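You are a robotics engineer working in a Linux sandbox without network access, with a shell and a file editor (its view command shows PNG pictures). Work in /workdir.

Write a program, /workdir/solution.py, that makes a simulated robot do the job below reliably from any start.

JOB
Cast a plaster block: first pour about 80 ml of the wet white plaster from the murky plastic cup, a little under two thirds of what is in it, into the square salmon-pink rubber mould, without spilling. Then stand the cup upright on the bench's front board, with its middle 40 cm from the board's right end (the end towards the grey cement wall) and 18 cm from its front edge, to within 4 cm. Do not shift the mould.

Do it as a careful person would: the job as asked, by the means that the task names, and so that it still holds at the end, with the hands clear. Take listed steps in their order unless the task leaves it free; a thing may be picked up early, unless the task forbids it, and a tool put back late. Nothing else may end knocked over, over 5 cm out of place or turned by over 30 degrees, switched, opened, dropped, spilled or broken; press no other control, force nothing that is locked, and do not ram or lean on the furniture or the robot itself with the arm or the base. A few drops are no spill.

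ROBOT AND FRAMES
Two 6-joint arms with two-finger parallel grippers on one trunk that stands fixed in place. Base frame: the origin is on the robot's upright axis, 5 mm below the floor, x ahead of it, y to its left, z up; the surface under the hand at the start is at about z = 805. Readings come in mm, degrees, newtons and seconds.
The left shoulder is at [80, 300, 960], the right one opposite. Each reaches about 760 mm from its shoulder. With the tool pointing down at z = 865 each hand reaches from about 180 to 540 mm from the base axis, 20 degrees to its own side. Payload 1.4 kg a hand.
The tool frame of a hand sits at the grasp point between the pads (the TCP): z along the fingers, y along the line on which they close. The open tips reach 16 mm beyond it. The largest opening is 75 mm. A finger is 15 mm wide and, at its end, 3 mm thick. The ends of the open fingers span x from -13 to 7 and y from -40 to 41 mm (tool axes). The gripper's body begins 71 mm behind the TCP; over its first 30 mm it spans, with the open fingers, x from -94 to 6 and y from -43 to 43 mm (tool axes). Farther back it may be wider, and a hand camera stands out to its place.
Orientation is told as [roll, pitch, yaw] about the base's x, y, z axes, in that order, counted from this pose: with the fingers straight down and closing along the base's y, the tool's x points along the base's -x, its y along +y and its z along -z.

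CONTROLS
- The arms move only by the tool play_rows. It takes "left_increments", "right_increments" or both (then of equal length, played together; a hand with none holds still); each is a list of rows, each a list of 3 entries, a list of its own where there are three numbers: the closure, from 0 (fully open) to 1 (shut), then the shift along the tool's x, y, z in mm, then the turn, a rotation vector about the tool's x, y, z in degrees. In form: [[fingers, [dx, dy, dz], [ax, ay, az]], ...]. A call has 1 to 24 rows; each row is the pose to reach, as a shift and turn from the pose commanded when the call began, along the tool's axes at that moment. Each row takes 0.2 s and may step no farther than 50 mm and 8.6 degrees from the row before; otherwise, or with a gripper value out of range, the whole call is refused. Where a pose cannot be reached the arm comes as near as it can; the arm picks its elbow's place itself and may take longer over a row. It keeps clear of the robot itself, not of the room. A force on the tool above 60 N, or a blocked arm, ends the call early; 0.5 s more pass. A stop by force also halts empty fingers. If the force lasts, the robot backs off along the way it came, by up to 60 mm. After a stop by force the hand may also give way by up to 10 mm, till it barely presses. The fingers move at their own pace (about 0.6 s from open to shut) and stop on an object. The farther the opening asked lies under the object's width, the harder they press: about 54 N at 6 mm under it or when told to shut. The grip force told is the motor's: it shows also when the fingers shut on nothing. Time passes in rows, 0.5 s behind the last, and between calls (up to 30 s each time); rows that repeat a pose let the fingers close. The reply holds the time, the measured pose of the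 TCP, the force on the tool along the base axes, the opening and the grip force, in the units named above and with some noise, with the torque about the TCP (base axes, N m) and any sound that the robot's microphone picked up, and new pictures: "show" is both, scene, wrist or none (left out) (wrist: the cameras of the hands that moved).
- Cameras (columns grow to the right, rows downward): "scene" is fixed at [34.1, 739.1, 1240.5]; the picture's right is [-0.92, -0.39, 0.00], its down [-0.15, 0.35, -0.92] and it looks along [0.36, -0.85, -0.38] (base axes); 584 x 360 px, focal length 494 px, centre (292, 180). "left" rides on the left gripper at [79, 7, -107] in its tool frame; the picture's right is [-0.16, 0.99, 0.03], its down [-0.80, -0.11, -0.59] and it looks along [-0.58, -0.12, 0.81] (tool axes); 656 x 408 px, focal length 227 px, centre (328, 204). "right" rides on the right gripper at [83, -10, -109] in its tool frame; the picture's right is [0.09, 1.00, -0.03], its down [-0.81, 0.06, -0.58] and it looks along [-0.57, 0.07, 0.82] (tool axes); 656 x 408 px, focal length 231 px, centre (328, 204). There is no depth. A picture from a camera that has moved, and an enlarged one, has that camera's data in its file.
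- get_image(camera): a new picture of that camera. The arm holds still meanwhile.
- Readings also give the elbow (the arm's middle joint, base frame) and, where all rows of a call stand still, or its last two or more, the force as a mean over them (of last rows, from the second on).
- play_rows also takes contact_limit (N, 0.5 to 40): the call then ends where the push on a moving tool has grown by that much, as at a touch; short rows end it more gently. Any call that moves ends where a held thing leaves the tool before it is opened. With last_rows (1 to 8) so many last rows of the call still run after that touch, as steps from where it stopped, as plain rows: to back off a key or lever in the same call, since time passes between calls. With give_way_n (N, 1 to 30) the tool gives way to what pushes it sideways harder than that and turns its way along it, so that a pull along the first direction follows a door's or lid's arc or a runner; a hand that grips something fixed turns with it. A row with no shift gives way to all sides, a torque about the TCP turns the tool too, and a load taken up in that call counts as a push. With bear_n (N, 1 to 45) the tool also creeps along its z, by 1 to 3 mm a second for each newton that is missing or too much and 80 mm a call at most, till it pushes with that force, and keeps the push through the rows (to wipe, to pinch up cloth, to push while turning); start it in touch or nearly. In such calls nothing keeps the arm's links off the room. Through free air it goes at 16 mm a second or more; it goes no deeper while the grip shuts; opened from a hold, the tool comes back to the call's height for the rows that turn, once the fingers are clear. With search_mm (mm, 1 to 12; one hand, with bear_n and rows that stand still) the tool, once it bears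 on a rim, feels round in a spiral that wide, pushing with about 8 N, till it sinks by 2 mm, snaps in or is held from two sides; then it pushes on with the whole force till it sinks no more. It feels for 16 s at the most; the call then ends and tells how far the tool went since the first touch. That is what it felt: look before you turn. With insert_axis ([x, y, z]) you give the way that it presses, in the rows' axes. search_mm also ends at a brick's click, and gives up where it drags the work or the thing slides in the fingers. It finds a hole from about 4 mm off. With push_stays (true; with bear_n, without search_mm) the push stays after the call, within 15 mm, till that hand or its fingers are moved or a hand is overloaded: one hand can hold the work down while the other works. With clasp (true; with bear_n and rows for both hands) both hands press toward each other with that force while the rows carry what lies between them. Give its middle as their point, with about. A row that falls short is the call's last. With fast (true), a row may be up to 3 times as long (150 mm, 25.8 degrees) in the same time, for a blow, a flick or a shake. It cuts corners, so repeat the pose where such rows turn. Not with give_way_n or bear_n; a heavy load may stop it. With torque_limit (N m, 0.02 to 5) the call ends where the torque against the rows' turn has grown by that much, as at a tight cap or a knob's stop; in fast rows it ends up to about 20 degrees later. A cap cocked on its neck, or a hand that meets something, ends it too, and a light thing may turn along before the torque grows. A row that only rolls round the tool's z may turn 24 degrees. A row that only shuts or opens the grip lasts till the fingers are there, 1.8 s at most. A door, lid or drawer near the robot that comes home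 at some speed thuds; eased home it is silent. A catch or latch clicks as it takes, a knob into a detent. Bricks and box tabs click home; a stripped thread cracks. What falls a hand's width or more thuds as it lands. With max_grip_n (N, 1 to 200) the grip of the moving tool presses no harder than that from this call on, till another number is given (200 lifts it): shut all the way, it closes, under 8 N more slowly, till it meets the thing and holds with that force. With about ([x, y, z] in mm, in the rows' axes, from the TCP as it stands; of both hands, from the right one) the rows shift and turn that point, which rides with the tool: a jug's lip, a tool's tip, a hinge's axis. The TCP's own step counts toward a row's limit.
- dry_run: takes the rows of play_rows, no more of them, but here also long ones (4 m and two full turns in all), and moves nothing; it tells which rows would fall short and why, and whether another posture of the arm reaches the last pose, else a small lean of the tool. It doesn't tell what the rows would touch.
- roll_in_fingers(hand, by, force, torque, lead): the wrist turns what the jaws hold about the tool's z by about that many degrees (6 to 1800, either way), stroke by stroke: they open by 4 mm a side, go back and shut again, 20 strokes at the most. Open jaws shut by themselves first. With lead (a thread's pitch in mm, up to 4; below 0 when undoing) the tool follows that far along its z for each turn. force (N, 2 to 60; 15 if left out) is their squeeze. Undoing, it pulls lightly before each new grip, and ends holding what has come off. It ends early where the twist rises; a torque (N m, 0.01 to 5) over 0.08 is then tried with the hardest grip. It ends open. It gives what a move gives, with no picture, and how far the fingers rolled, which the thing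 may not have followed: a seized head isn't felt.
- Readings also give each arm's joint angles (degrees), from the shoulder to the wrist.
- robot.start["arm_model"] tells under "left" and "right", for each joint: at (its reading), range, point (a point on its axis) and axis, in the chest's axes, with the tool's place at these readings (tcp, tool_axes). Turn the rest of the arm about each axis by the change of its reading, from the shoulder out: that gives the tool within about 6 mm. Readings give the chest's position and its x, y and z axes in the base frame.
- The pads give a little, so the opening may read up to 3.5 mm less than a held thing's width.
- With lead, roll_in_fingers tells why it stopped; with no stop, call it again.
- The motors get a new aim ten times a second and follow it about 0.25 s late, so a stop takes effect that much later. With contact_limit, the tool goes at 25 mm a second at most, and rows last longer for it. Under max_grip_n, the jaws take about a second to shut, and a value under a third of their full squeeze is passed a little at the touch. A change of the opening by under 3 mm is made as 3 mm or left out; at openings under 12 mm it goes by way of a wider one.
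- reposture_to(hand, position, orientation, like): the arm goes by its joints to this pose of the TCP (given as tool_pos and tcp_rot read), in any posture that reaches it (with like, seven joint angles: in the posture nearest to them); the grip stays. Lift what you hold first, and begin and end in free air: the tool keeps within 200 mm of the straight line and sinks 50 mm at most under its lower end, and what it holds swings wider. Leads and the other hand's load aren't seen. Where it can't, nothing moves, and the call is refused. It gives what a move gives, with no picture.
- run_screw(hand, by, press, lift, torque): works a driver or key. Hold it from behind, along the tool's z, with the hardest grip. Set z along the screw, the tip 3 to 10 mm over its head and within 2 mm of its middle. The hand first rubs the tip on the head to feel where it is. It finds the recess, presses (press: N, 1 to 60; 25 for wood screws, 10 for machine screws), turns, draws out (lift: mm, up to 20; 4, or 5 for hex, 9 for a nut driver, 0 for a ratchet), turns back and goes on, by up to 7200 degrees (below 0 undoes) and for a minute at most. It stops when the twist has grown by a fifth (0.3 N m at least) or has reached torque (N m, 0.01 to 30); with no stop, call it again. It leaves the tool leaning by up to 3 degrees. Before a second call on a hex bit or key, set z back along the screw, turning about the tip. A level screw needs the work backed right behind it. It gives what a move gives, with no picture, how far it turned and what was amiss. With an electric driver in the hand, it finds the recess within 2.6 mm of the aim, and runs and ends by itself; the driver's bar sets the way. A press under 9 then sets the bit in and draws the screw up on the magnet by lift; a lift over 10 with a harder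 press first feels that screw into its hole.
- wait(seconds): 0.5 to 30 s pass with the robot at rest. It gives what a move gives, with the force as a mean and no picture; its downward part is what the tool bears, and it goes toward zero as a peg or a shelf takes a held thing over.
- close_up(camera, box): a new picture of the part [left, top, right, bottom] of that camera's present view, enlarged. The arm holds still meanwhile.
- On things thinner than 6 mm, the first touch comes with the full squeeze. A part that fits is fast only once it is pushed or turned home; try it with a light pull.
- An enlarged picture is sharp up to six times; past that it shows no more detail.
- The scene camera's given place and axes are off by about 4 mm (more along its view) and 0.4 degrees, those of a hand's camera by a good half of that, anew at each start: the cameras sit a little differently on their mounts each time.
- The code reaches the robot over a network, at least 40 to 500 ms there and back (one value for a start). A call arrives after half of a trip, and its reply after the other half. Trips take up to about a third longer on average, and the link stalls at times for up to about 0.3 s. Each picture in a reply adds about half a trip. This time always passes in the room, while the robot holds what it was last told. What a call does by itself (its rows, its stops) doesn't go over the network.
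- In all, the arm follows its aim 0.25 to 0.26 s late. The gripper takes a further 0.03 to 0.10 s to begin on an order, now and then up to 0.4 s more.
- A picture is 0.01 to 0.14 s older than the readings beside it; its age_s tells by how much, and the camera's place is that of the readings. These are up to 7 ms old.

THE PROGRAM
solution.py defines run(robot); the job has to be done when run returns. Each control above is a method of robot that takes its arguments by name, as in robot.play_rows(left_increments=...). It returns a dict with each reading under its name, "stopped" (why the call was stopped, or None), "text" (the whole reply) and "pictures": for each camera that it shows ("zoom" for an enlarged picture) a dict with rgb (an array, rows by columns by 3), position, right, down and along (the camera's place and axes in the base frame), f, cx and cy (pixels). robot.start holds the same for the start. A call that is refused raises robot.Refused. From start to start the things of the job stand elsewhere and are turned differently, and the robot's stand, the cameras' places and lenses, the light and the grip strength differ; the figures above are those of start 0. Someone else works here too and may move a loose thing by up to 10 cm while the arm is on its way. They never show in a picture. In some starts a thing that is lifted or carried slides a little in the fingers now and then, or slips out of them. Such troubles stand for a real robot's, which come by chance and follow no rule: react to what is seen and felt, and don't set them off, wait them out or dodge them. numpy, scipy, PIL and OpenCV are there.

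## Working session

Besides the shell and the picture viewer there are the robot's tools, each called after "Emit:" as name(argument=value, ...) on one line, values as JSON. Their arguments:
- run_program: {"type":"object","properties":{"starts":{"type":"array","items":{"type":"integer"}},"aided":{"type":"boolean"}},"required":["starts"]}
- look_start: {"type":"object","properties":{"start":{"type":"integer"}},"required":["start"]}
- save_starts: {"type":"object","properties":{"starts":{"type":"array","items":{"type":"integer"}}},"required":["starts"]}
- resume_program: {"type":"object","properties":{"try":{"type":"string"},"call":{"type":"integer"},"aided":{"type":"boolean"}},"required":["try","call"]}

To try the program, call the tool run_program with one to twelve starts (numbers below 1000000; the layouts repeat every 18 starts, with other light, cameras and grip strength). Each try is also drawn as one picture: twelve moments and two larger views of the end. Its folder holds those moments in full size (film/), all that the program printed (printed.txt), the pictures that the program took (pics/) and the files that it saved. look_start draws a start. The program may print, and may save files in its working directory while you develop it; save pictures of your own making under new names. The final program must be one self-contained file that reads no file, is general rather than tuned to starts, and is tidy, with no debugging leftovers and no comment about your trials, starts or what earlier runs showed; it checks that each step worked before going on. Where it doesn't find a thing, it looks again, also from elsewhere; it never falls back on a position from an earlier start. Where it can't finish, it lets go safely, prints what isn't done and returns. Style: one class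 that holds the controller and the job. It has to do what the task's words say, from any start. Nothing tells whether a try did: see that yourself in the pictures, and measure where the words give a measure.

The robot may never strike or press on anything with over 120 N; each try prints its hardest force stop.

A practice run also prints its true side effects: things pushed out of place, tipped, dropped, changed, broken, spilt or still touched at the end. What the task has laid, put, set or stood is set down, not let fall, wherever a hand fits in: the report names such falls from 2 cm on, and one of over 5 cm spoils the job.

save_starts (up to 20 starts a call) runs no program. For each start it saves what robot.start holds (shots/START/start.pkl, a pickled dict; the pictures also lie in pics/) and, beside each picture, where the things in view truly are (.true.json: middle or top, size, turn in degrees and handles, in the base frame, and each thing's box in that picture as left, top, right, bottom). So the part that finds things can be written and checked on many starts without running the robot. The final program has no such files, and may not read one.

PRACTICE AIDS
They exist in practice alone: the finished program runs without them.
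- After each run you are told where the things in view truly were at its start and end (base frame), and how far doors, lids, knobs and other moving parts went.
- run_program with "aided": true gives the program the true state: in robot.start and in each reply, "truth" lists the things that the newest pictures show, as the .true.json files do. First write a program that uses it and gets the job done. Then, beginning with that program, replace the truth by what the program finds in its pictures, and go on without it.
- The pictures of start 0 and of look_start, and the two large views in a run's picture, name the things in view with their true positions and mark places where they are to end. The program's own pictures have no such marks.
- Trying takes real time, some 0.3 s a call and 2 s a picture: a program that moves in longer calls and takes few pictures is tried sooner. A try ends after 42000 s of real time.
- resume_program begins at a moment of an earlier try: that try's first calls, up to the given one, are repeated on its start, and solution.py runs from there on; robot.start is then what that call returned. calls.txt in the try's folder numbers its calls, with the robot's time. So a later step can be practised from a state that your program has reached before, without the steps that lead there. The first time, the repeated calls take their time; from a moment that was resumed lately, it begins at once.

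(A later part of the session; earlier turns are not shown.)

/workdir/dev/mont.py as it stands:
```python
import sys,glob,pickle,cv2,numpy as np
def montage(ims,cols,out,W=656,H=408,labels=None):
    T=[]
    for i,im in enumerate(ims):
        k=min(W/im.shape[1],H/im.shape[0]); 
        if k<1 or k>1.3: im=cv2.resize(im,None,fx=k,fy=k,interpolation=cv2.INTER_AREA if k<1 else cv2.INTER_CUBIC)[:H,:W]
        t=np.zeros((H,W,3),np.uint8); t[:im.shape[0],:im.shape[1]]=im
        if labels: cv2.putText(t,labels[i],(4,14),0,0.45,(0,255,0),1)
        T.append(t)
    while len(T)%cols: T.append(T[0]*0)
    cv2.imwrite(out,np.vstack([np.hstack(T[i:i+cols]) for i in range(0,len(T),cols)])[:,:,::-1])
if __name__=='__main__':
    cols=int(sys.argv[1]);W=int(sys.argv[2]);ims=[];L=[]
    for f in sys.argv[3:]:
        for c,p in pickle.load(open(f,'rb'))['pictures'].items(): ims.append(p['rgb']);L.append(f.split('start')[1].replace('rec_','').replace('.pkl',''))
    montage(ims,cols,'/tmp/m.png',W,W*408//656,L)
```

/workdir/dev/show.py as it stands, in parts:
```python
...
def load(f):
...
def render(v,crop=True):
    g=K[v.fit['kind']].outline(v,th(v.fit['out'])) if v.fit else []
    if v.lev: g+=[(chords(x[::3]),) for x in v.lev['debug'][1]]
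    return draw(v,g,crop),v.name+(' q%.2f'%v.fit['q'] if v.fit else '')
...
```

```bash
cd /workdir/runs; grep "^X\|TEXT\|heard" 011_*/log.txt | cut -c1-200
```

```text
011_start0/log.txt:X 45 84 5 8 [ -4.9 -30.7  83.6] (5.9, 32.0) [0, 9, 27, 38, 13] 5.3
011_start0/log.txt:X 45 84 5 15 [ -5.9 -31.4  82.7] (5.9, 17.0) [1, 7, 28, 37, 8] 5.6
011_start0/log.txt:X 45 84 5 30 [ -5.9 -31.4  83.5] (5.6, 33.5) [1, 7, 28, 36, 9] 5.3
011_start0/log.txt:X 55 83 4 30 [ -3.6 -29.8  82.3] (5.3, 32.3) [1, 7, 29, 36, 7] 5.0
011_start0/log.txt:X 45 84 5 54 [ -5.  -30.8  82.8] (5.6, 54.0) [2, 6, 28, 36, 6] 5.0
011_start1/log.txt:X 45 84 5 8 [ -5.2 -32.7  82.6] (6.1, 7.9) [1, 7, 27, 37, 9] 5.5
011_start1/log.txt:X 45 84 5 15 [ -4.7 -30.7  83.1] (5.8, 17.4) [1, 7, 30, 37, 8] 5.4
011_start1/log.txt:X 45 84 5 30 [ -5.  -31.8  83.3] (5.2, 29.0) [1, 6, 30, 36, 6] 5.0
011_start2/log.txt:X 45 84 5 8 [ -8.4 -29.9  83.2] (5.5, 12.0) [0, 8, 27, 37, 7] 5.1
011_start2/log.txt:X 45 84 5 15 [ -4.3 -30.9  83.3] (6.1, 16.1) [1, 9, 24, 32, 10] 3.6
011_start2/log.txt:TEXT 123 stopped in row 3 (left hand): the held thing left the tool; the commanded pose is now the measured one clock: 131.8
011_start4/log.txt:X 45 84 5 8 [ -5.5 -30.   82. ] (8.0, 10.7) [0, 8, 26, 38, 9] 5.8
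011_start4/log.txt:X 45 84 5 15 [ -3.7 -30.8  83.4] (8.4, 13.1) [0, 7, 28, 37, 8] 6.2
011_start4/log.txt:X 45 84 5 30 [ -3.7 -31.2  83.2] (6.8, 27.9) [1, 6, 27, 37, 6] 6.0
011_start5/log.txt:X 45 84 5 8 [ -4.8 -32.8  84.8] (6.0, 8.0) [1, 8, 27, 37, 9] 5.4
011_start5/log.txt:X 45 84 5 15 [ -5.1 -32.2  82.8] (6.0, 13.2) [1, 5, 28, 34, 6] 5.7
011_start5/log.txt:X 45 84 5 30 [ -4.1 -32.5  82.2] (5.7, 30.0) [0, 1, 29, 31, 2] 5.7
```

```bash
cd /workdir/dev; python3 show.py '011_start[012]' 'left|scene' 6 320 200 n 'slice(8,14)' >/dev/null; python3 - <<'E'
from show import *
fs=[]
for s in (0,1,2,5):
    fs+=[f'/workdir/runs/011_start{s}/v_{i:03d}.pkl' for i in (10,12,15,17,18,19)]
ims,L=zip(*[render(load(f),False) for f in fs]);montage(list(ims),4,'/tmp/m.png',470,290,L)
E
grep -A4 -B3 "TEXT 123" ../runs/011_start2/log.txt | cut -c1-180; tail -5 ../runs/011_start1/log.txt | cut -c1-180
```

```text
  FIT 38 left cup ok q1.29 [419.7 -64.4 795.2] d [-0.1  0.   0.8] turn [ 0.2  0.  -0. ] tilt 1.6
 view 39 left  TRUE cup [419.0, -68.0, 840.0] t0 z797.0 mould [492.0, 201.0, 811.0]
mv 122 t 130.1 l settle [392.4 -79.1 885. ] err [ -4.2   6.  -22.3] [2.6 1.8 0.1] F [-0.2, 0.2, -3.4] gap 4.8 30.0 tilt 0.0
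TEXT 123 stopped in row 3 (left hand): the held thing left the tool; the commanded pose is now the measured one clock: 131.8
left_tool_pos: [399.6, -88.1, 916.8]
left_tcp_rot: [-0.3, -44.3, -44.6]
left_contact_force: [-0.3, -0.2, 0.1]
left_torque: [-0.01, -0.01, -0.01]
mv 170 t 161.0 l settle [431.8 -71.2 920.6] err [ 0.5 -3.1 17. ] [ -8.5 -10.9   0.5] F [1.4, -1.9, -1.4] gap 5.0 25.7 tilt 0.0
mv 171 t 161.9 l settle [430.1 -68.7 915.7] err [-1.2 -0.6 12.1] [ -7.7 -10.    0.5] F [-5.5, 3.6, -1.9] gap 5.0 26.3 tilt 0.0
mv 172 t 163.0 l settle [427.6 -66.5 910.8] err [-3.7  1.6  7.2] [-6.8 -9.1  0.5] F [-4.7, 3.9, -1.7] gap 5.0 25.7 tilt 0.0
mv 173 t 163.8 l settle [428.6 -67.3 913.8] err [-2.7  0.8 10.2] [-7.3 -9.5  0.5] F [-1.5, 0.3, -1.6] gap 5.0 25.7 tilt 0.0
PRINT the left arm does not reach its pose
```

View /tmp/m.png

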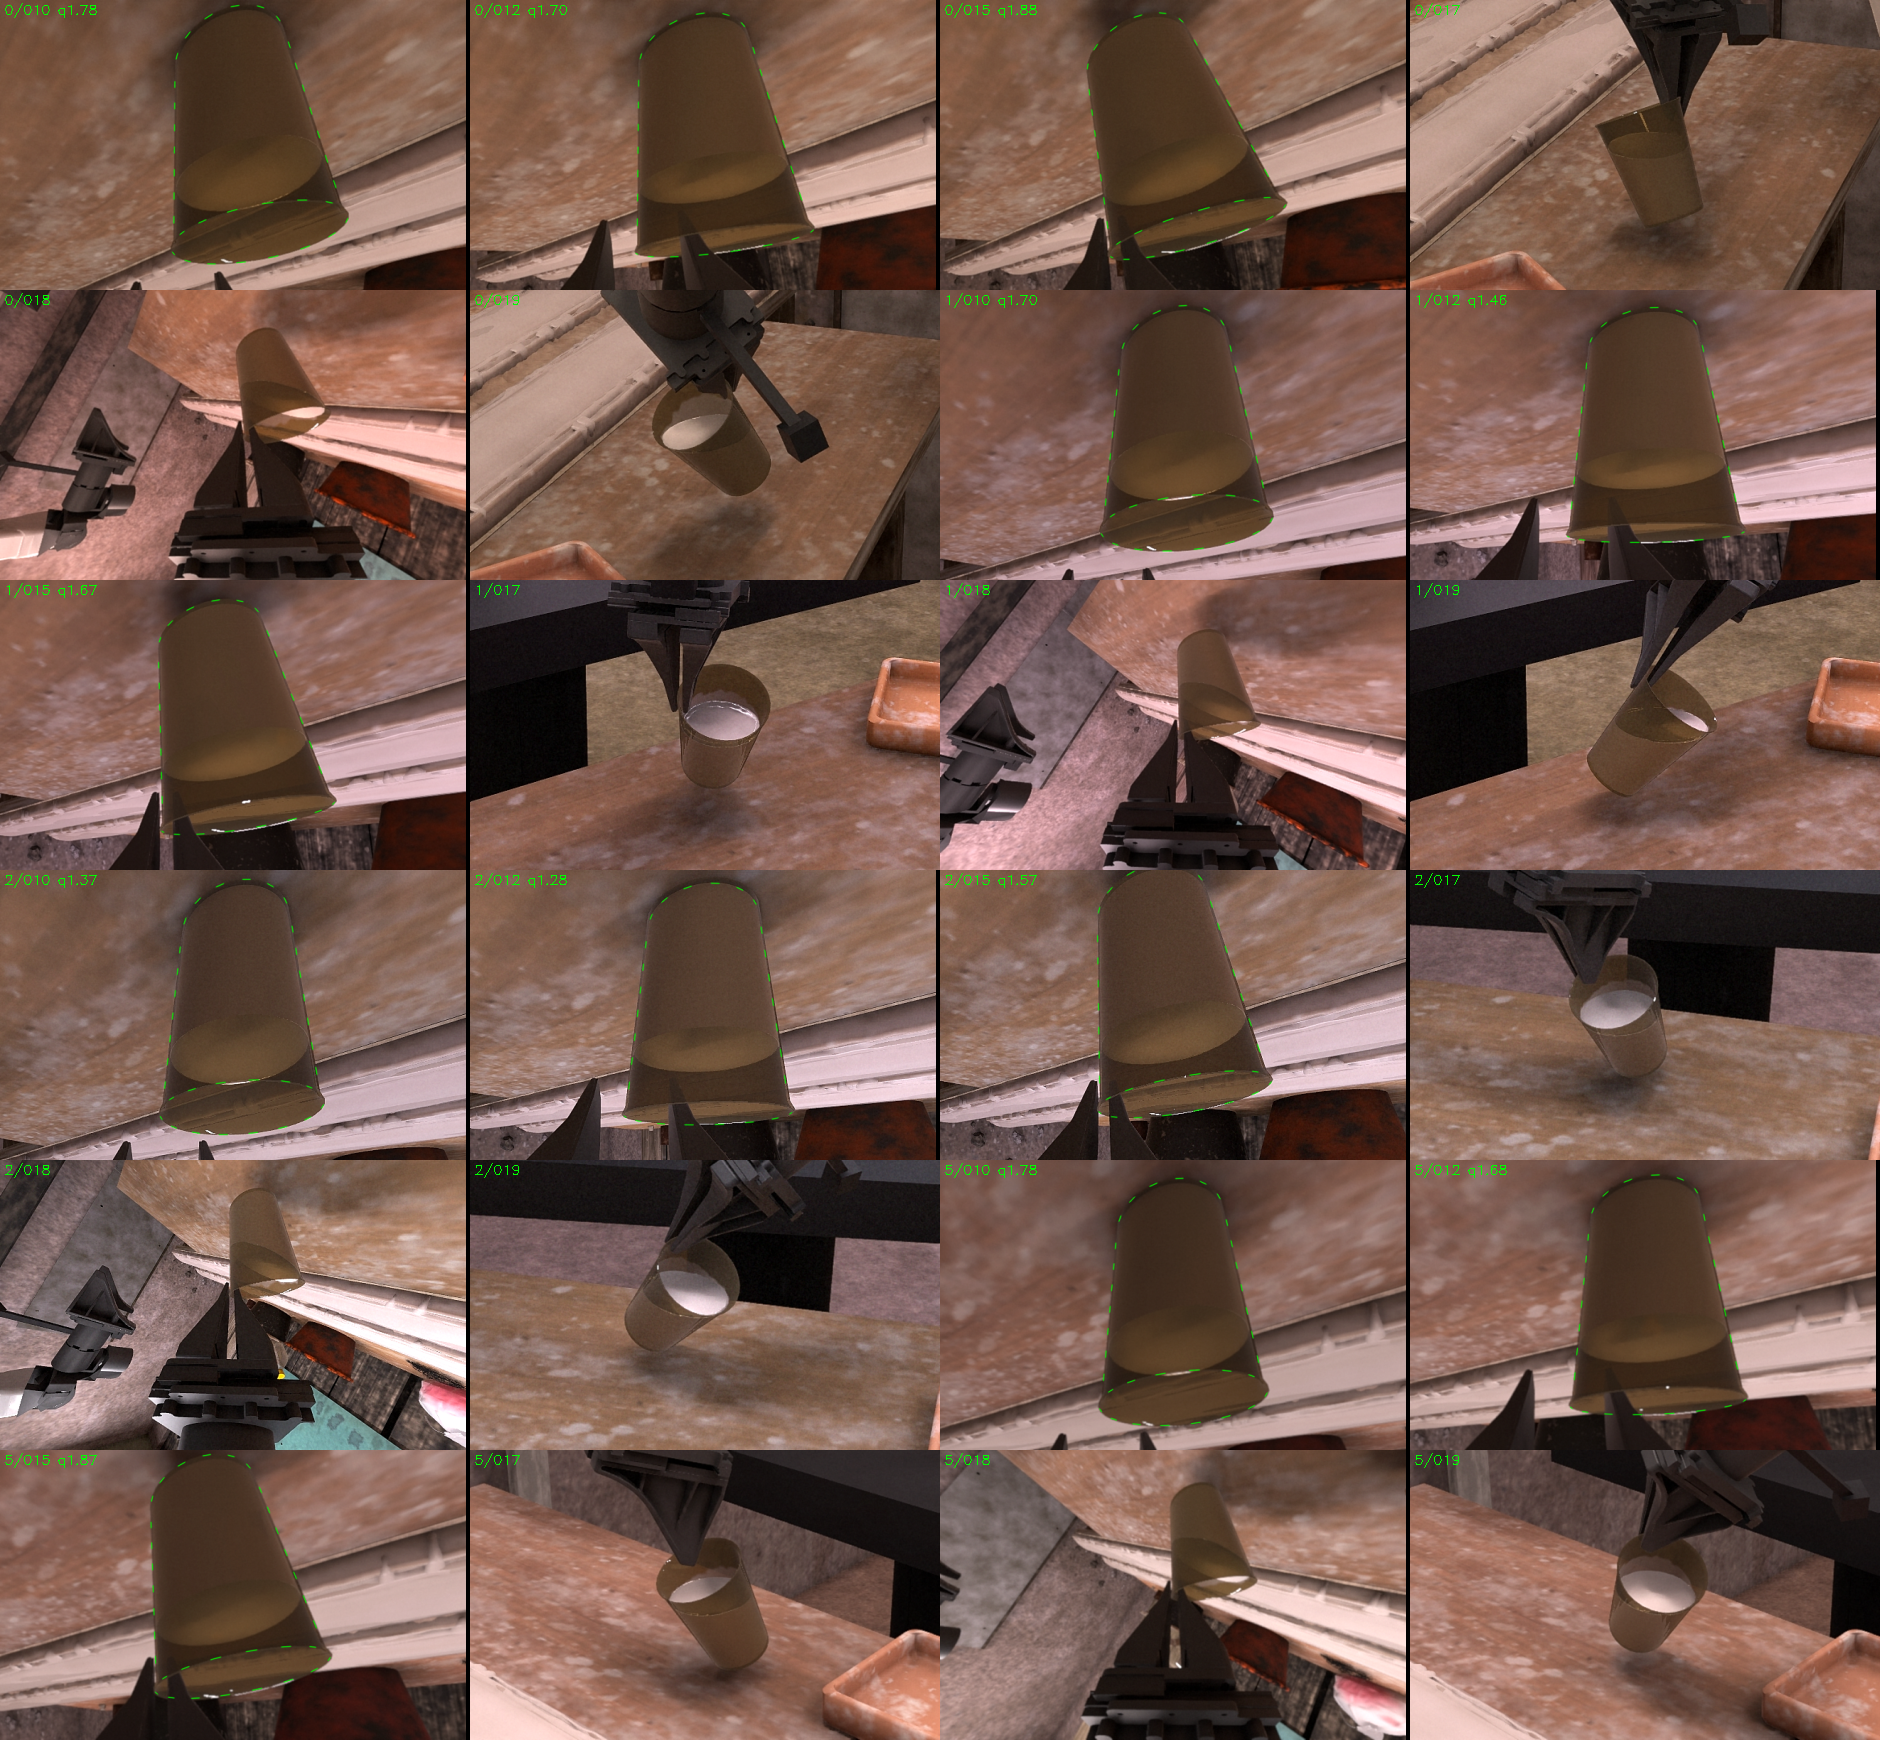

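```bash
cd /workdir/dev; ls; cat main.py
```

```text
base.py
data.py
e1.py
e2.py
e3.py
e4.py
feat.py
hook.py
kin.py
main.py
mont.py
ov.py
reach.py
reach2.py
show.py
t1.py
t2.py
t3.py
t4.py
t5.py
t6.py
t7.py
t8.py
t9.py
util.py
vis.py
x1.py
x2.py
x3.py
"""Cast a plaster block: pour 80 ml from the cup into the mould, then stand the cup at its place.

The left arm does the work. Its readings are degrees off, so it steers by outlines fitted to the
pictures of its own camera. The right hand stays above the board's right end and watches.
Units are mm, degrees and ml. A "thing" is a record with a foot (the middle of its underside) and
a frame whose rows are its front, its left and its upright axis.
"""
from itertools import product
from types import SimpleNamespace as Record

import cv2
import numpy as np
from scipy import ndimage, optimize
from scipy.spatial.transform import Rotation

DOSE, DOSE_SLACK = 80.0, 4.0
PLACE_FROM_FRONT, PLACE_FROM_END, PLACE_SLACK = 180.0, 400.0, 25.0

CUP_HEIGHT, CUP_FOOT, CUP_TAPER, CUP_LIP, CUP_WALL, CUP_FLOOR = 85.0, 24.0, 0.106, 34.2, 1.0, 2.0
MOULD_HALF, MOULD_WALL, MOULD_HEIGHT = 65.0, 8.0, 28.0
BOARD_DEPTH, CORNICE_CREST, ROUGH_BOARD_Z = 277.0, 23.0, 800.0

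GRIP_HEIGHT, GRIP_DIP, GRIP_FORCE = 33.0, 37.0, 25.0
APPROACH = [(75, 100), (62, 62), (50, 10), (25, 2), (0, 0)]  # stops behind and above the grip
POUR_SIDE, POUR_CLEARANCE, CARRY_HEIGHT = 50.0, 22.0, 46.0
LOOKOUTS = {"left": [(350, 190, 995), (290, 80, 995), (300, 340, 1000)],
            "right": [(310, -330, 1000), (260, -380, 1000), (360, -390, 995)]}

UP = np.array([0.0, 0.0, 1.0])
TOOL_DOWN = np.diag([-1.0, 1.0, -1.0])
LIGHT, OLIVE, RED = 0, 1, 2  # colour channels of a view


# ---------------------------------------------------------------- geometry

def rot(vector):
    return Rotation.from_rotvec(vector, degrees=True).as_matrix()


def rotvec(matrix):
    return Rotation.from_matrix(matrix).as_rotvec(degrees=True)


def length(vector):
    return np.linalg.norm(vector, axis=-1)


def unit(vector):
    return vector / np.maximum(length(vector), 1e-9)[..., None]


def angle_between(a, b):
    return np.degrees(np.arccos(np.clip(a @ b, -1, 1)))


def direction(heading):
    return rot(UP * heading)[:, 0]


def frame_of(axis, towards):
    side = unit(np.cross(axis, towards))
    return np.array([np.cross(side, axis), side, axis])


def standing(foot, heading=0.0, axis=UP):
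    return Record(foot=np.array(foot, float), frame=frame_of(axis, direction(heading)))


def shifted(thing, offset):
    """The thing moved along its own axes."""
    return Record(foot=thing.foot + np.array(offset) @ thing.frame, frame=thing.frame)


def turned(thing, turn, pivot):
    return Record(foot=pivot + turn @ (thing.foot - pivot), frame=thing.frame @ turn.T)


def cup_radius(height):
    return CUP_FOOT + CUP_TAPER * height


def cup_volume(level, tilt):
    """What the cup holds when it leans by tilt and the surface cuts its axis at that level."""
    heights = CUP_FLOOR + (CUP_HEIGHT - CUP_FLOOR) * (np.arange(500) + 0.5) / 500
    radius = cup_radius(heights) - CUP_WALL
    chord = np.clip((heights - level) / (radius * max(np.tan(np.radians(tilt)), 0.01)), -1, 1)
    areas = radius ** 2 * (np.arccos(chord) - chord * np.sqrt(1 - chord ** 2))
    return areas.mean() * (CUP_HEIGHT - CUP_FLOOR) / 1000


def brim_tilt(volume):
    """The tilt at which this volume stands level with the lip."""
    def excess(tilt):
        drop = (cup_radius(CUP_HEIGHT) - CUP_WALL) * np.tan(np.radians(tilt))
        return cup_volume(CUP_HEIGHT - drop, tilt) - np.clip(volume, 3, 190)
    return optimize.brentq(excess, 0, 85)


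def joint_margin(arm, position, axes):
    """How far the joints stay from their limits at a tool pose; below zero if out of reach."""
    angles = arm.at
    for _ in range(40):
        turn, shift, pins, points = np.eye(3), np.zeros(3), [], []
        for pin, point, step in zip(arm.axis, arm.point, rot(arm.axis * (angles - arm.at)[:, None])):
            pins.append(turn @ pin)
            points.append(turn @ point + shift)
            turn, shift = turn @ step, shift + turn @ (point - step @ point)
        tcp = turn @ arm.tcp + shift
        error = np.r_[position - arm.chest - tcp, 200 * np.radians(rotvec(axes @ arm.tool_axes @ turn.T))]
        if length(error) < 0.5:
            return min((angles - arm.range[:, 0]).min(), (arm.range[:, 1] - angles).min())
        jacobian = np.hstack([np.cross(pins, tcp - points), 200 * np.array(pins)])
        change = np.degrees(np.linalg.solve(jacobian @ jacobian.T + 25 * np.eye(6), jacobian @ error))
        angles = np.clip(angles + change / max(1, abs(change).max() / 20), *arm.range.T)
    return -length(error)


# ---------------------------------------------------------------- pictures

def make_view(picture):
    """A camera with its picture in log colours, whose differences don't depend on the light."""
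    r, g, b = np.moveaxis(np.log(picture["rgb"].astype(np.float32) + 10), 2, 0)
    return Record(eye=np.array(picture["position"], float),
                  axes=np.array([picture["right"], picture["down"], picture["along"]], float),
                  f=picture["f"], centre=np.array([picture["cx"], picture["cy"]]) - 0.5,
                  colour=np.dstack([(r + g + b) / 3, 2 * g - r - b, r - g]), free=np.ones(r.shape, np.uint8))


def project(view, points):
    local = (points - view.eye) @ view.axes.T
    return view.centre + view.f * local[..., :2] / np.maximum(local[..., 2:], 1.0)


def pixels_per_mm(view, point):
    return view.f / max((point - view.eye) @ view.axes[2], 60)


def sample(image, pixels):
    flat = np.clip(pixels.reshape(-1, 2), -9, 9999).astype(np.float32)
    found = cv2.remap(image, np.resize(flat, (len(flat) // 1000 + 1, 1000, 2)), None, cv2.INTER_LINEAR)
    return found.reshape((-1,) + image.shape[2:])[:len(flat)].reshape(pixels.shape[:-1] + image.shape[2:])


def mask_gripper(view, tcp, axes, gap, fingers):
    parts = [list(product((-94, 7), (-60, 60), (-64, -85))), list(product((-94, 0), (-45, 45), (-80, -150)))]
    for side in (-1, 1) if fingers else ():
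        parts.append([(x, side * (gap / 2 + y), 18) for x in (-13, 7) for y in (0, 5)]
                     + [(x, side * (gap / 2 + y), -62) for x in (-94, 7) for y in (0, 33)])
    for part in parts:
        corners = project(view, tcp + np.array(part) @ axes.T).round().astype(np.int32)
        cv2.fillConvexPoly(view.free, cv2.convexHull(corners), 0)


def contrast(view, image, inner, outer, limit):
    """The step in the image between pairs of points, as a share of limit, and which pairs are in sight."""
    inner, outer = project(view, inner), project(view, outer)
    seen = sample(view.free, inner) * sample(view.free, outer)
    return np.clip((sample(image, inner) - sample(image, outer)) / limit, -1, 1) * seen, seen


def cup_scores(view, feet, _heading):
    """How much it looks as if an olive cup with a bright filling stood on each of the feet."""
    colour = cv2.GaussianBlur(view.colour, (0, 0), 1.1)
    away = unit((feet - view.eye) * [1, 1, 0])
    frames = np.stack([away, np.cross(UP, away), np.broadcast_to(UP, away.shape)], 1)

    def place(pairs):
        return [feet[:, None] + np.array(spots, float) @ frames for spots in zip(*pairs)]

    inner, outer = place([((0, s * (cup_radius(h) - 6), h), (0, s * (cup_radius(h) + 7), h))
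                          for s in (-1, 1) for h in range(10, 80, 11)]
                         + [((-18, s, 8), (-32, 1.5 * s, -5)) for s in (-10, 10)]
                         + [((28, s, 79), (42, 1.4 * s, 93)) for s in (-15, 0, 15)])
    wall, seen = contrast(view, colour[..., OLIVE] - 0.3 * colour[..., LIGHT], inner, outer, 0.1)
    wall = (wall - 0.3 * seen).mean(1)
    level, above = 0.7 * CUP_HEIGHT, 0.87 * CUP_HEIGHT
    inner, outer = place([((16, s, level), (28, 1.4 * s, above)) for s in (-10, 0, 10)]
                         + [((16, s, level), (-25, s, level / 2)) for s in (-10, 10)]
                         + [((14, 1.2 * s, level), (10, 3.1 * s, above)) for s in (-10, 10)])
    ray = view.eye - inner
    at_rim = inner + ray * (CUP_HEIGHT - level) / np.maximum(ray[..., 2:], 1) - feet[:, None]
    bare = length(at_rim[..., :2]) < CUP_LIP - 2
    plaster, seen = contrast(view, colour[..., LIGHT], inner, outer, np.where(bare, 0.7, 0.15))
    return (0.6 * wall + 0.4 * ((plaster - 0.3 * seen) * np.where(bare, 1.5, 0.7)).mean(1)) / 0.7


def mould_scores(view, feet, heading):
    """How much it looks as if a square salmon wall stood round each of the feet."""
    salmon = cv2.GaussianBlur(view.colour @ np.float32([0.25, -0.5, 1.0]), (0, 0), 0.9)
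    ring = np.array([rot(UP * (heading + turn)) @ [1, along, 0]
                     for turn in range(0, 360, 90) for along in np.linspace(-0.85, 0.85, 5)])
    inner = feet[:, None] + ring * (MOULD_HALF - MOULD_WALL / 2) + UP * MOULD_HEIGHT
    outer = feet[:, None] + ring * (MOULD_HALF + 12)
    outer[..., 2] += MOULD_HEIGHT * (((view.eye - outer) * np.repeat(ring[2::5], 5, 0)).sum(-1) < 0)
    step, seen = contrast(view, salmon, inner, outer, 0.2)
    return (step - 0.3 * seen).mean(1) / 0.7


# An outline is a list of (straight pieces, a point inside, which colour channels fall on going out).

def chords(points):
    return np.stack([points[:-1], points[1:]], 1)


def arc(radius, height, start, end, count):
    angle = np.linspace(start, end, count + 1)
    radius = radius * (1 + (angle[1] - angle[0]) ** 2 / 12)
    return chords(np.c_[radius * np.cos(angle), radius * np.sin(angle), np.full(count + 1, height)])


def cup_outline(view, cup):
    frame = frame_of(cup.frame[2], view.eye - cup.foot)
    reach, _, height = frame @ (view.eye - cup.foot)
    limb = np.arccos(np.clip(cup_radius(height) / reach, -0.95, 0.95))
    near, far = (-limb, limb), (limb, 2 * np.pi - limb)
    heights = np.linspace(4, CUP_HEIGHT - 7, 8)
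    radii = cup_radius(heights)
    sides = [chords(np.c_[radii * np.cos(limb), s * radii * np.sin(limb), heights]) for s in (-1, 1)]
    outer_rim, inner_rim = (far, near) if height > CUP_HEIGHT else (near, far)
    middle = UP * CUP_HEIGHT / 2
    edges = [(np.vstack(sides), middle, (0, 1, 0)),
             (arc(CUP_FOOT, 0.3, *(near if height > 0 else far), 6), middle, (0, 1, 0)),
             (arc(CUP_LIP, CUP_HEIGHT, *outer_rim, 8), middle, (0, 1, 0))]
    if abs(height - CUP_HEIGHT) > 0.18 * reach:
        edges.append((arc(CUP_LIP, CUP_HEIGHT, *inner_rim, 8)[1:-1], UP * CUP_HEIGHT, (1, 0, 0)))
    return [(cup.foot + pieces @ frame, cup.foot + inside @ frame, fall) for pieces, inside, fall in edges]


def mould_outline(view, mould):
    edges = []
    for turn in range(0, 360, 90):
        frame = rot(UP * turn) @ mould.frame
        if frame[0] @ (view.eye - mould.foot) > MOULD_HALF + 10:
            lines = [(MOULD_HALF - 0.5, 1, (1, 0, 0.5)), (MOULD_HALF - MOULD_WALL + 0.5, MOULD_HEIGHT - 0.5, (0, 0, 0))]
        else:
            lines = [(MOULD_HALF - 0.7, MOULD_HEIGHT - 0.7, (0.5, 0, 1))]
        for half, height, fall in lines:
            pieces = chords(np.linspace((half, 9 - half, height), (half, half - 9, height), 6))
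            edges.append((mould.foot + pieces @ frame, mould.foot + frame[2] * MOULD_HEIGHT, fall))
    return edges


def board_outline(_view, board):
    """From the front right corner: front edge, right end, and foot and crest of the cornice behind."""
    lines = [((0, 10, 0), (0, 650, 0), 14, (0.5, 0, 1)),
             ((10, 0, 0), (BOARD_DEPTH - 15, 0, 0), 10, (1, 0, 0.5)),
             ((BOARD_DEPTH, 10, 0), (BOARD_DEPTH, 750, 0), 12, (1, 0, 0)),
             ((BOARD_DEPTH + 2, 10, CORNICE_CREST), (BOARD_DEPTH + 2, 750, CORNICE_CREST), 10, (-1, 0, 0))]
    inside = shifted(board, [BOARD_DEPTH / 2, 200, 0]).foot
    return [(board.foot + chords(np.linspace(start, end, count + 1)) @ board.frame, inside, fall)
            for start, end, count, fall in lines]


CUP = Record(name="cup", height=CUP_HEIGHT, radius=52, scores=cup_scores, outline=cup_outline, quality=1.1)
MOULD = Record(name="mould", height=MOULD_HEIGHT, radius=80, scores=mould_scores, outline=mould_outline, quality=0.8)
BOARD = Record(name="board", height=0, outline=board_outline, quality=1.45)


def edge_evidence(view, outline, reach, blur):
    """For each piece of an outline, how edge-like the picture is at offsets along the piece's normal."""
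    pieces = np.vstack([edge[0] for edge in outline])
    inside, falls = (np.vstack([np.broadcast_to(edge[k], (len(edge[0]), 3)) for edge in outline]) for k in (1, 2))
    ends = project(view, pieces)
    middle, along = ends.mean(1), ends[:, 1] - ends[:, 0]
    normal = unit(along[:, ::-1] * [1, -1])
    normal *= np.where(((middle - project(view, inside)) * normal).sum(1) < 0, -1, 1)[:, None]
    step = blur / 2.5
    count = int(reach / step) + 30
    spots = (middle[:, None, None] + np.arange(-count, count + 1)[:, None, None] * step * normal[:, None, None]
             + np.linspace(-0.48, 0.48, 24)[:, None] * along[:, None, None])
    colour = cv2.GaussianBlur(view.colour, (0, 0), step) if step > 0.8 else view.colour
    drop = -6.3 * ndimage.gaussian_filter1d(sample(colour, spots).mean(2), 2.5, axis=1, order=1)
    seen = ndimage.minimum_filter1d(sample(view.free, spots).min(2), 11, axis=1) > 0
    seen[:, [0, -1]] = False
    drop /= 1.5 * np.median(np.abs(drop[seen]), axis=0) + 0.003 if seen.any() else 1
    strength = 2.5 * np.tanh(np.log1p((drop ** 2).sum(-1) / 4) / 2.5) + 0.8 * np.tanh((drop * falls[:, None]).sum(-1) / 3)
    usual = (strength * seen).sum(1, keepdims=True) / np.maximum(seen.sum(1, keepdims=True), 1)
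    return pieces.mean(1), normal / step, np.where(seen, strength - usual, 0.3), seen


def fit(view, kind, thing, spread):
    """Shift and turn a thing, from coarse to fine, till its outline lies on the picture's edges.

    spread tells how far off it may be: three shifts and three turns, along the base's axes.
    """
    random = np.random.default_rng(0)
    spread, total = np.array(spread, float) + 1e-3, np.zeros(6)
    scale, width = pixels_per_mm(view, thing.foot), max(spread[:3].max(), 4)
    for share, blur in ((1, width / 6), (0.4, width / 12), (0.2, 0.4), (0.08, 0.3)):
        spots, normal, table, seen = edge_evidence(view, kind.outline(view, thing), 3 * share * width * scale,
                                                   max(blur * scale, 1.0))
        middle = shifted(thing, UP * kind.height / 2).foot
        motions = list(np.eye(3)) + [np.cross(axis, spots - middle) for axis in np.radians(np.eye(3))]
        slopes = np.array([((project(view, spots + m / 2) - project(view, spots - m / 2)) * normal).sum(1)
                           for m in motions])
        rows, zero = np.arange(len(table)), table.shape[1] // 2
        mean, scatter = np.zeros(6), np.diag((share * spread) ** 2)
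        for count in [12000] + [1500] * 9:
            changes = random.multivariate_normal(mean, scatter, count)
            changes[0] = mean
            at = np.clip(zero + changes @ slopes, 0, 2 * zero - 1e-3)
< truncated lines 332-406 >
...on, axes in path[first + 1:first + 25]]
            self.readings = self.robot.play_rows(**{hand + "_increments": rows}, **options)
            self.commanded_axes[hand] = commanded @ rot(rows[-1][2])
            if self.readings["stopped"] or length(rotvec(self.commanded_axes[hand] @ self.pose(hand)[1].T)) > 10:
                self.commanded_axes[hand] = self.pose(hand)[1]
            if closure and not self.cup_in_fingers():
                raise RuntimeError("the cup is not in the fingers")
            if self.readings["stopped"]:
                raise RuntimeError(f"the {hand} arm was stopped: {self.readings['stopped']}")

    def settle(self, pose, tolerance=3.0, **options):
        """Go to a pose and take out what the soft joints leave over."""
        for _ in range(4):
            self.move([pose], **options)
            position, axes = self.pose()
            miss = max(length(pose[0] - position), 2 * length(rotvec(pose[1] @ axes.T)))
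            if miss < tolerance:
                return
        if miss > tolerance + 10:
            raise RuntimeError("the left arm does not reach its pose")

    def set_fingers(self, shut):
        self.holding = shut
        self.move([self.pose()] * 6, max_grip_n=GRIP_FORCE)

    def cup_in_fingers(self):
        return self.holding and self.readings["left_finger_gap"] > 1.6 * CUP_FOOT

    def held_cup(self):
        position, axes = self.pose()
        return Record(foot=position + axes @ self.grip.foot, frame=self.grip.frame @ axes.T)

    def tool_for(self, cup):
        """The tool's pose that has the cup in the grip."""
        axes = cup.frame.T @ self.grip.frame
        return cup.foot - axes @ self.grip.foot, axes

    def azimuth(self, point):
        x, y, _ = point - self.arm.chest - self.arm.point[0]
        return np.degrees(np.arctan2(y, x))

    def site_at(self, point):
        """A spot on the board as the left hand will see it: the error of its readings swings with the arm."""
        swing = rot(UP * (self.azimuth(point) - self.azimuth(self.site.foot)))
        return standing([*point[:2], self.site.foot[2]], axis=swing @ self.site.frame[2])

    def grip_heading(self, foot):
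        """The side from which to reach a cup, keeping the low hand camera off the mould."""
        def merit(swing):
            cup = standing(foot, self.azimuth(foot) + swing)
            track = np.array([shifted(cup, [-back, 0, 0]).foot for back in range(60, 220, 10)])
            outside = np.abs((track - self.mould.foot) @ self.mould.frame[:2].T) - MOULD_HALF
            margin = min(joint_margin(self.arm, *self.tool_for(shifted(cup, [-back, 0, up])))
                         for back, up in (APPROACH[0], (-15, 0), (-15, 70)))
            return min(length(np.maximum(outside, 0)).min(), 60) + 3 * min(margin, 15) - 0.3 * abs(swing)
        return self.azimuth(foot) + max(range(-60, 61, 6), key=merit)

    def go_to_lookout(self, hand, number):
        position, axes = self.pose(hand)
        lookout = np.array(LOOKOUTS[hand][number], float)
        rise = [(np.r_[position[:2], lookout[2] - 30], axes)] if position[2] < lookout[2] - 60 else []
        self.move(rise + [(lookout, TOOL_DOWN)], speed=30, spin=6, hand=hand)

    # ---- seeing

    def view(self, camera, middle=None, radius=None, fingers=True):
        """A picture; with middle and radius, enlarged on that ball."""
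        view = make_view(self.robot.get_image(camera=camera)["pictures"][camera])
        if middle is not None:
            spot, half = project(view, middle), radius * pixels_per_mm(view, middle)
            box = np.clip([spot - half, spot + half], 0, view.free.shape[::-1]).astype(int)
            if (box[1] - box[0]).min() > 20 and 2 * half < len(view.free):
                view = make_view(self.robot.close_up(camera=camera, box=box.ravel().tolist())["pictures"]["zoom"])
        if camera in LOOKOUTS:
            mask_gripper(view, *self.pose(camera), self.readings[camera + "_finger_gap"], fingers)
        return view

    def measure(self, camera, kind, guess, shift, lean, fingers=True):
        """The thing as this camera sees it, about shift and lean from the guess; None if it isn't there."""
        view = self.view(camera, shifted(guess, UP * kind.height / 2).foot, kind.radius + 2.5 * shift, fingers)
        thing = fit(view, kind, guess, [shift, shift, shift, lean, lean, 5 * (kind is MOULD)])
        thing.view = view
        self.debug = thing  #DEV
        return thing if thing.quality > kind.quality else None

    def search(self, kind, cameras):
        """Look over the board for the likeliest spots and check them close up."""
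        x, y = np.meshgrid(np.arange(230, 640, 5.0), np.arange(-320, 480, 5.0), indexing="ij")
        feet = np.c_[x.ravel(), y.ravel(), np.full(x.size, ROUGH_BOARD_Z)]
        headings = range(0, 90, 10) if kind is MOULD else [0]
        maps = {}
        for camera in cameras:
            view = self.view(camera)
            maps[camera] = np.array([kind.scores(view, feet, heading) for heading in headings])
        votes = sum(ndimage.maximum_filter(np.maximum(scores.max(0), 0).reshape(x.shape), 7) ** 2
                    for scores in maps.values()).ravel()
        for _ in range(3):
            distance = length(feet - feet[votes.argmax()])
            votes[distance < 60] = 0
            for camera, scores in maps.items():
                heading, spot = np.unravel_index(np.where(distance < 35, scores, -1).argmax(), scores.shape)
                if scores[heading, spot] > 0.1:
                    guess = standing(feet[spot], headings[heading])
                    thing = self.measure(camera, kind, guess, 9, 0.5 if camera == "scene" else 2.5)
                    if thing:
                        return thing
        return None

    def find(self, kind):
        for number in range(len(LOOKOUTS["left"])):
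            self.go_to_lookout("left", number)
            thing = self.search(kind, ("scene", "left", "right"))
            if thing:
                return thing
        raise RuntimeError(f"no upright {kind.name} is to be seen")

    def find_place(self):
        for number in range(len(LOOKOUTS["right"])):
            self.go_to_lookout("right", number)
            view = self.view("right")
            board = max((fit(view, BOARD, standing([x, y, ROUGH_BOARD_Z]), [25, 25, 9, 2, 2, 5])
                         for x in range(230, 360, 60) for y in range(-620, -370, 60)), key=lambda b: b.quality)
            self.log_board(view, board)  #DEV
            if board.quality > BOARD.quality:
                return shifted(board, [PLACE_FROM_FRONT, PLACE_FROM_END, 0])
        raise RuntimeError("the board's front edge and right end are not to be seen")

    def watch_mould(self):
        """Follow the mould if someone has moved it."""
        self.mould = (self.measure("scene", MOULD, self.mould, 5, 0.5) or self.search(MOULD, ("scene", "right"))
                      or self.mould)

    def watch_grip(self):
        """See how the cup sits in the fingers now."""
        for shift, lean in ((3, 3), (8, 8)):
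            cup = self.measure("left", CUP, self.held_cup(), shift, lean, fingers=False)
            if cup:
                position, axes = self.pose()
                self.grip = Record(foot=(cup.foot - position) @ axes, frame=frame_of(cup.frame[2] @ axes, UP))
                return cup
        raise RuntimeError("the cup is not to be seen in the fingers")

    # ---- the job

    def pick_up(self):
        self.mould = self.find(MOULD)
        cup = self.find(CUP)
        dip = np.radians(GRIP_DIP)
        frame = frame_of(np.array([-np.cos(dip), 0, -np.sin(dip)]), UP)
        self.grip = shifted(Record(foot=np.zeros(3), frame=frame), [1, 0, -GRIP_HEIGHT])
        heading = self.grip_heading(cup.foot)
        for stop, (back, up) in enumerate(APPROACH):
            self.site = standing(cup.foot, heading, cup.frame[2])
            self.settle(self.tool_for(shifted(self.site, [-back, 0, up])), tolerance=2.5 + up / 10, speed=8 + up / 5)
            cup = self.measure("left", CUP, self.site, *((5, 1) if stop else (15, 3)), fingers=back > 30)
            if not cup or (stop and length(cup.foot - self.site.foot) > 6 + back / 5):
                raise RuntimeError("the cup is not where it was")
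            if not stop:
                self.content = plaster_volume(cup.view, cup, cup.frame[2], 10, 175)
                if not self.content:
                    raise RuntimeError("the plaster's level is not to be seen")
        self.site = standing(cup.foot, heading, cup.frame[2])
        self.placed = False
        self.set_fingers(shut=True)
        self.watch_grip()
        self.settle(self.tool_for(shifted(self.site, UP * CARRY_HEIGHT)), tolerance=6, speed=8)
        self.watch_grip()

    def pouring_pose(self, tilt, heading, extra=0.0):
        """The tool's pose with the cup's lip over the mould's middle and its foot clear of the wall."""
        cup = standing(self.target.foot, heading, self.target.frame[2])
        up, out = cup.frame[2], direction(POUR_SIDE) @ cup.frame
        hang = CUP_HEIGHT * np.cos(np.radians(tilt)) - (CUP_LIP - CUP_FOOT) * np.sin(np.radians(tilt))
        lip = cup.foot + up * (MOULD_HEIGHT + POUR_CLEARANCE + extra + max(hang, 10))
        cup.foot = lip - CUP_LIP * out - CUP_HEIGHT * up
        return self.tool_for(turned(cup, rot(np.cross(up, out) * tilt), lip))

    def tip(self, tilt, pace=4.0, extra=0.0):
        """Turn the cup about its lip, by pace degrees a row."""
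        tilts = np.linspace(self.tilt, tilt, int(abs(tilt - self.tilt) / pace) + 2)[1:]
        self.tilt = tilt
        self.move([self.pouring_pose(t, self.heading, extra) for t in tilts], speed=20, spin=7)

    def pour(self):
        site = self.site_at(self.mould.foot)
        self.target = Record(foot=site.foot, frame=frame_of(site.frame[2], self.mould.frame[0]))
        self.heading = max(self.azimuth(site.foot) + np.array([20, 30, 10]), key=lambda heading: min(
            20, *(joint_margin(self.arm, *self.pouring_pose(tilt, heading)) for tilt in (0, 40, 80))))
        self.settle(self.pouring_pose(0, self.heading, 5), tolerance=6)
        self.view("left")  #DEV
        look_tilt = min(30, brim_tilt(self.content) - 14)
        self.tip(look_tilt, extra=10)
        lag, expected = 0.0, None
        for stage in range(6):
            cup = self.watch_grip()
            for shift in (14, 5) if not stage else (5,):
                target = self.measure("left", MOULD, self.target, shift, 2)
                if not target:
                    raise RuntimeError("the mould is not where it was")
                self.target = target
                if shift > 5:
                    self.settle(self.pouring_pose(look_tilt, self.heading, 10))
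            if expected:
                left = plaster_volume(cup.view, cup, self.target.frame[2], expected - 25, self.content + 4) or expected
                self.poured += self.content - left
                self.content, lag = left, np.clip(last_tilt - brim_tilt(left), -8, 12)
            if self.poured > DOSE - DOSE_SLACK:
                break
            rest = DOSE - self.poured
            expected = self.content - (0.92 * rest if rest > 25 else rest)
            last_tilt = brim_tilt(expected) + lag
            self.tip(min(brim_tilt(self.content) + lag, last_tilt) - 4)
            if last_tilt - self.tilt > 14:
                self.tip(last_tilt - 7, pace=1.5)
            self.tip(last_tilt, pace=1.5)
            self.view("scene", self.mould.foot + 40 * UP, 110)  #DEV
            self.readings = self.robot.wait(seconds=2.5)
            self.view("left")  #DEV
            self.tip(look_tilt, pace=6, extra=10)
            self.readings = self.robot.wait(seconds=2)
        self.tip(0)
        self.readings = self.robot.wait(seconds=2)
        self.target = None
        if self.poured <= DOSE - DOSE_SLACK:
            raise RuntimeError("too little plaster comes out")

    def stand_down(self, site):
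        """Lower the cup till the board stops the hand, and open."""
        self.settle(self.tool_for(shifted(site, UP * 16)), speed=8)
        heights = [self.pose()[0][2]]
        while len(heights) < 4 or heights[-3] - heights[-1] > 2.5:
            if len(heights) > 16:
                raise RuntimeError("the cup does not meet the board")
            position, axes = self.pose()
            self.move([(position - 4 * site.frame[2], axes)])
            heights.append(self.pose()[0][2])
        self.site = self.held_cup()
        self.view("left")  #DEV
        self.set_fingers(shut=False)
        self.view("left")  #DEV

    def withdraw(self):
        position, axes = self.pose()
        if position[2] < ROUGH_BOARD_Z + CUP_HEIGHT + 50:
            back = -unit(axes[:, 2] * [1, 1, 0])
            self.move([(position + 30 * back + 8 * UP, axes), (position + 70 * back + 45 * UP, axes)], speed=8)
        self.go_to_lookout("left", 0)

    def put_in_place(self):
        site = self.site_at(self.place.foot)
        site = standing(site.foot, self.grip_heading(site.foot), site.frame[2])
        self.watch_grip()
        self.move([self.tool_for(shifted(site, UP * CARRY_HEIGHT))])
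        self.watch_grip()
        self.settle(self.tool_for(shifted(site, UP * 30)), speed=8)
        cup = self.measure("right", CUP, shifted(self.place, UP * 30), 14, 2)
        if cup:
            site.foot[:2] = (self.held_cup().foot + shifted(self.place, UP * 30).foot - cup.foot)[:2]
        self.stand_down(site)
        self.withdraw()
        cup = self.measure("right", CUP, self.place, 8, 1) or self.find(CUP)
        if length((cup.foot - self.place.foot)[:2]) > PLACE_SLACK:
            raise RuntimeError("the cup stands off its place")
        self.placed = True

    def let_go(self):
        """Right the cup, stand it where it stood before, and take the hand away."""
        if self.cup_in_fingers():
            if self.tilt:
                self.tip(0, pace=6)
            self.move([self.tool_for(shifted(self.site, UP * CARRY_HEIGHT))])
            self.stand_down(self.site)
        elif self.holding:
            self.set_fingers(shut=False)
        self.tilt = 0.0
        self.withdraw()

    def work(self):
        for _ in range(4):
            try:
                self.place = self.place or self.find_place()
                self.pick_up()
                if self.poured <= DOSE - DOSE_SLACK:
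                    self.pour()
                self.put_in_place()
                print(f"Poured {self.poured:.0f} ml; the cup stands at its place.")
                return
            except (RuntimeError, self.robot.Refused) as trouble:
                print(f"Starting afresh: {trouble}.")
                self.let_go()
        print(f"Not done: {self.poured:.0f} of {DOSE:.0f} ml are poured and the cup is not at its place.")


def run(robot):
    PlasterCaster(robot).work()
```

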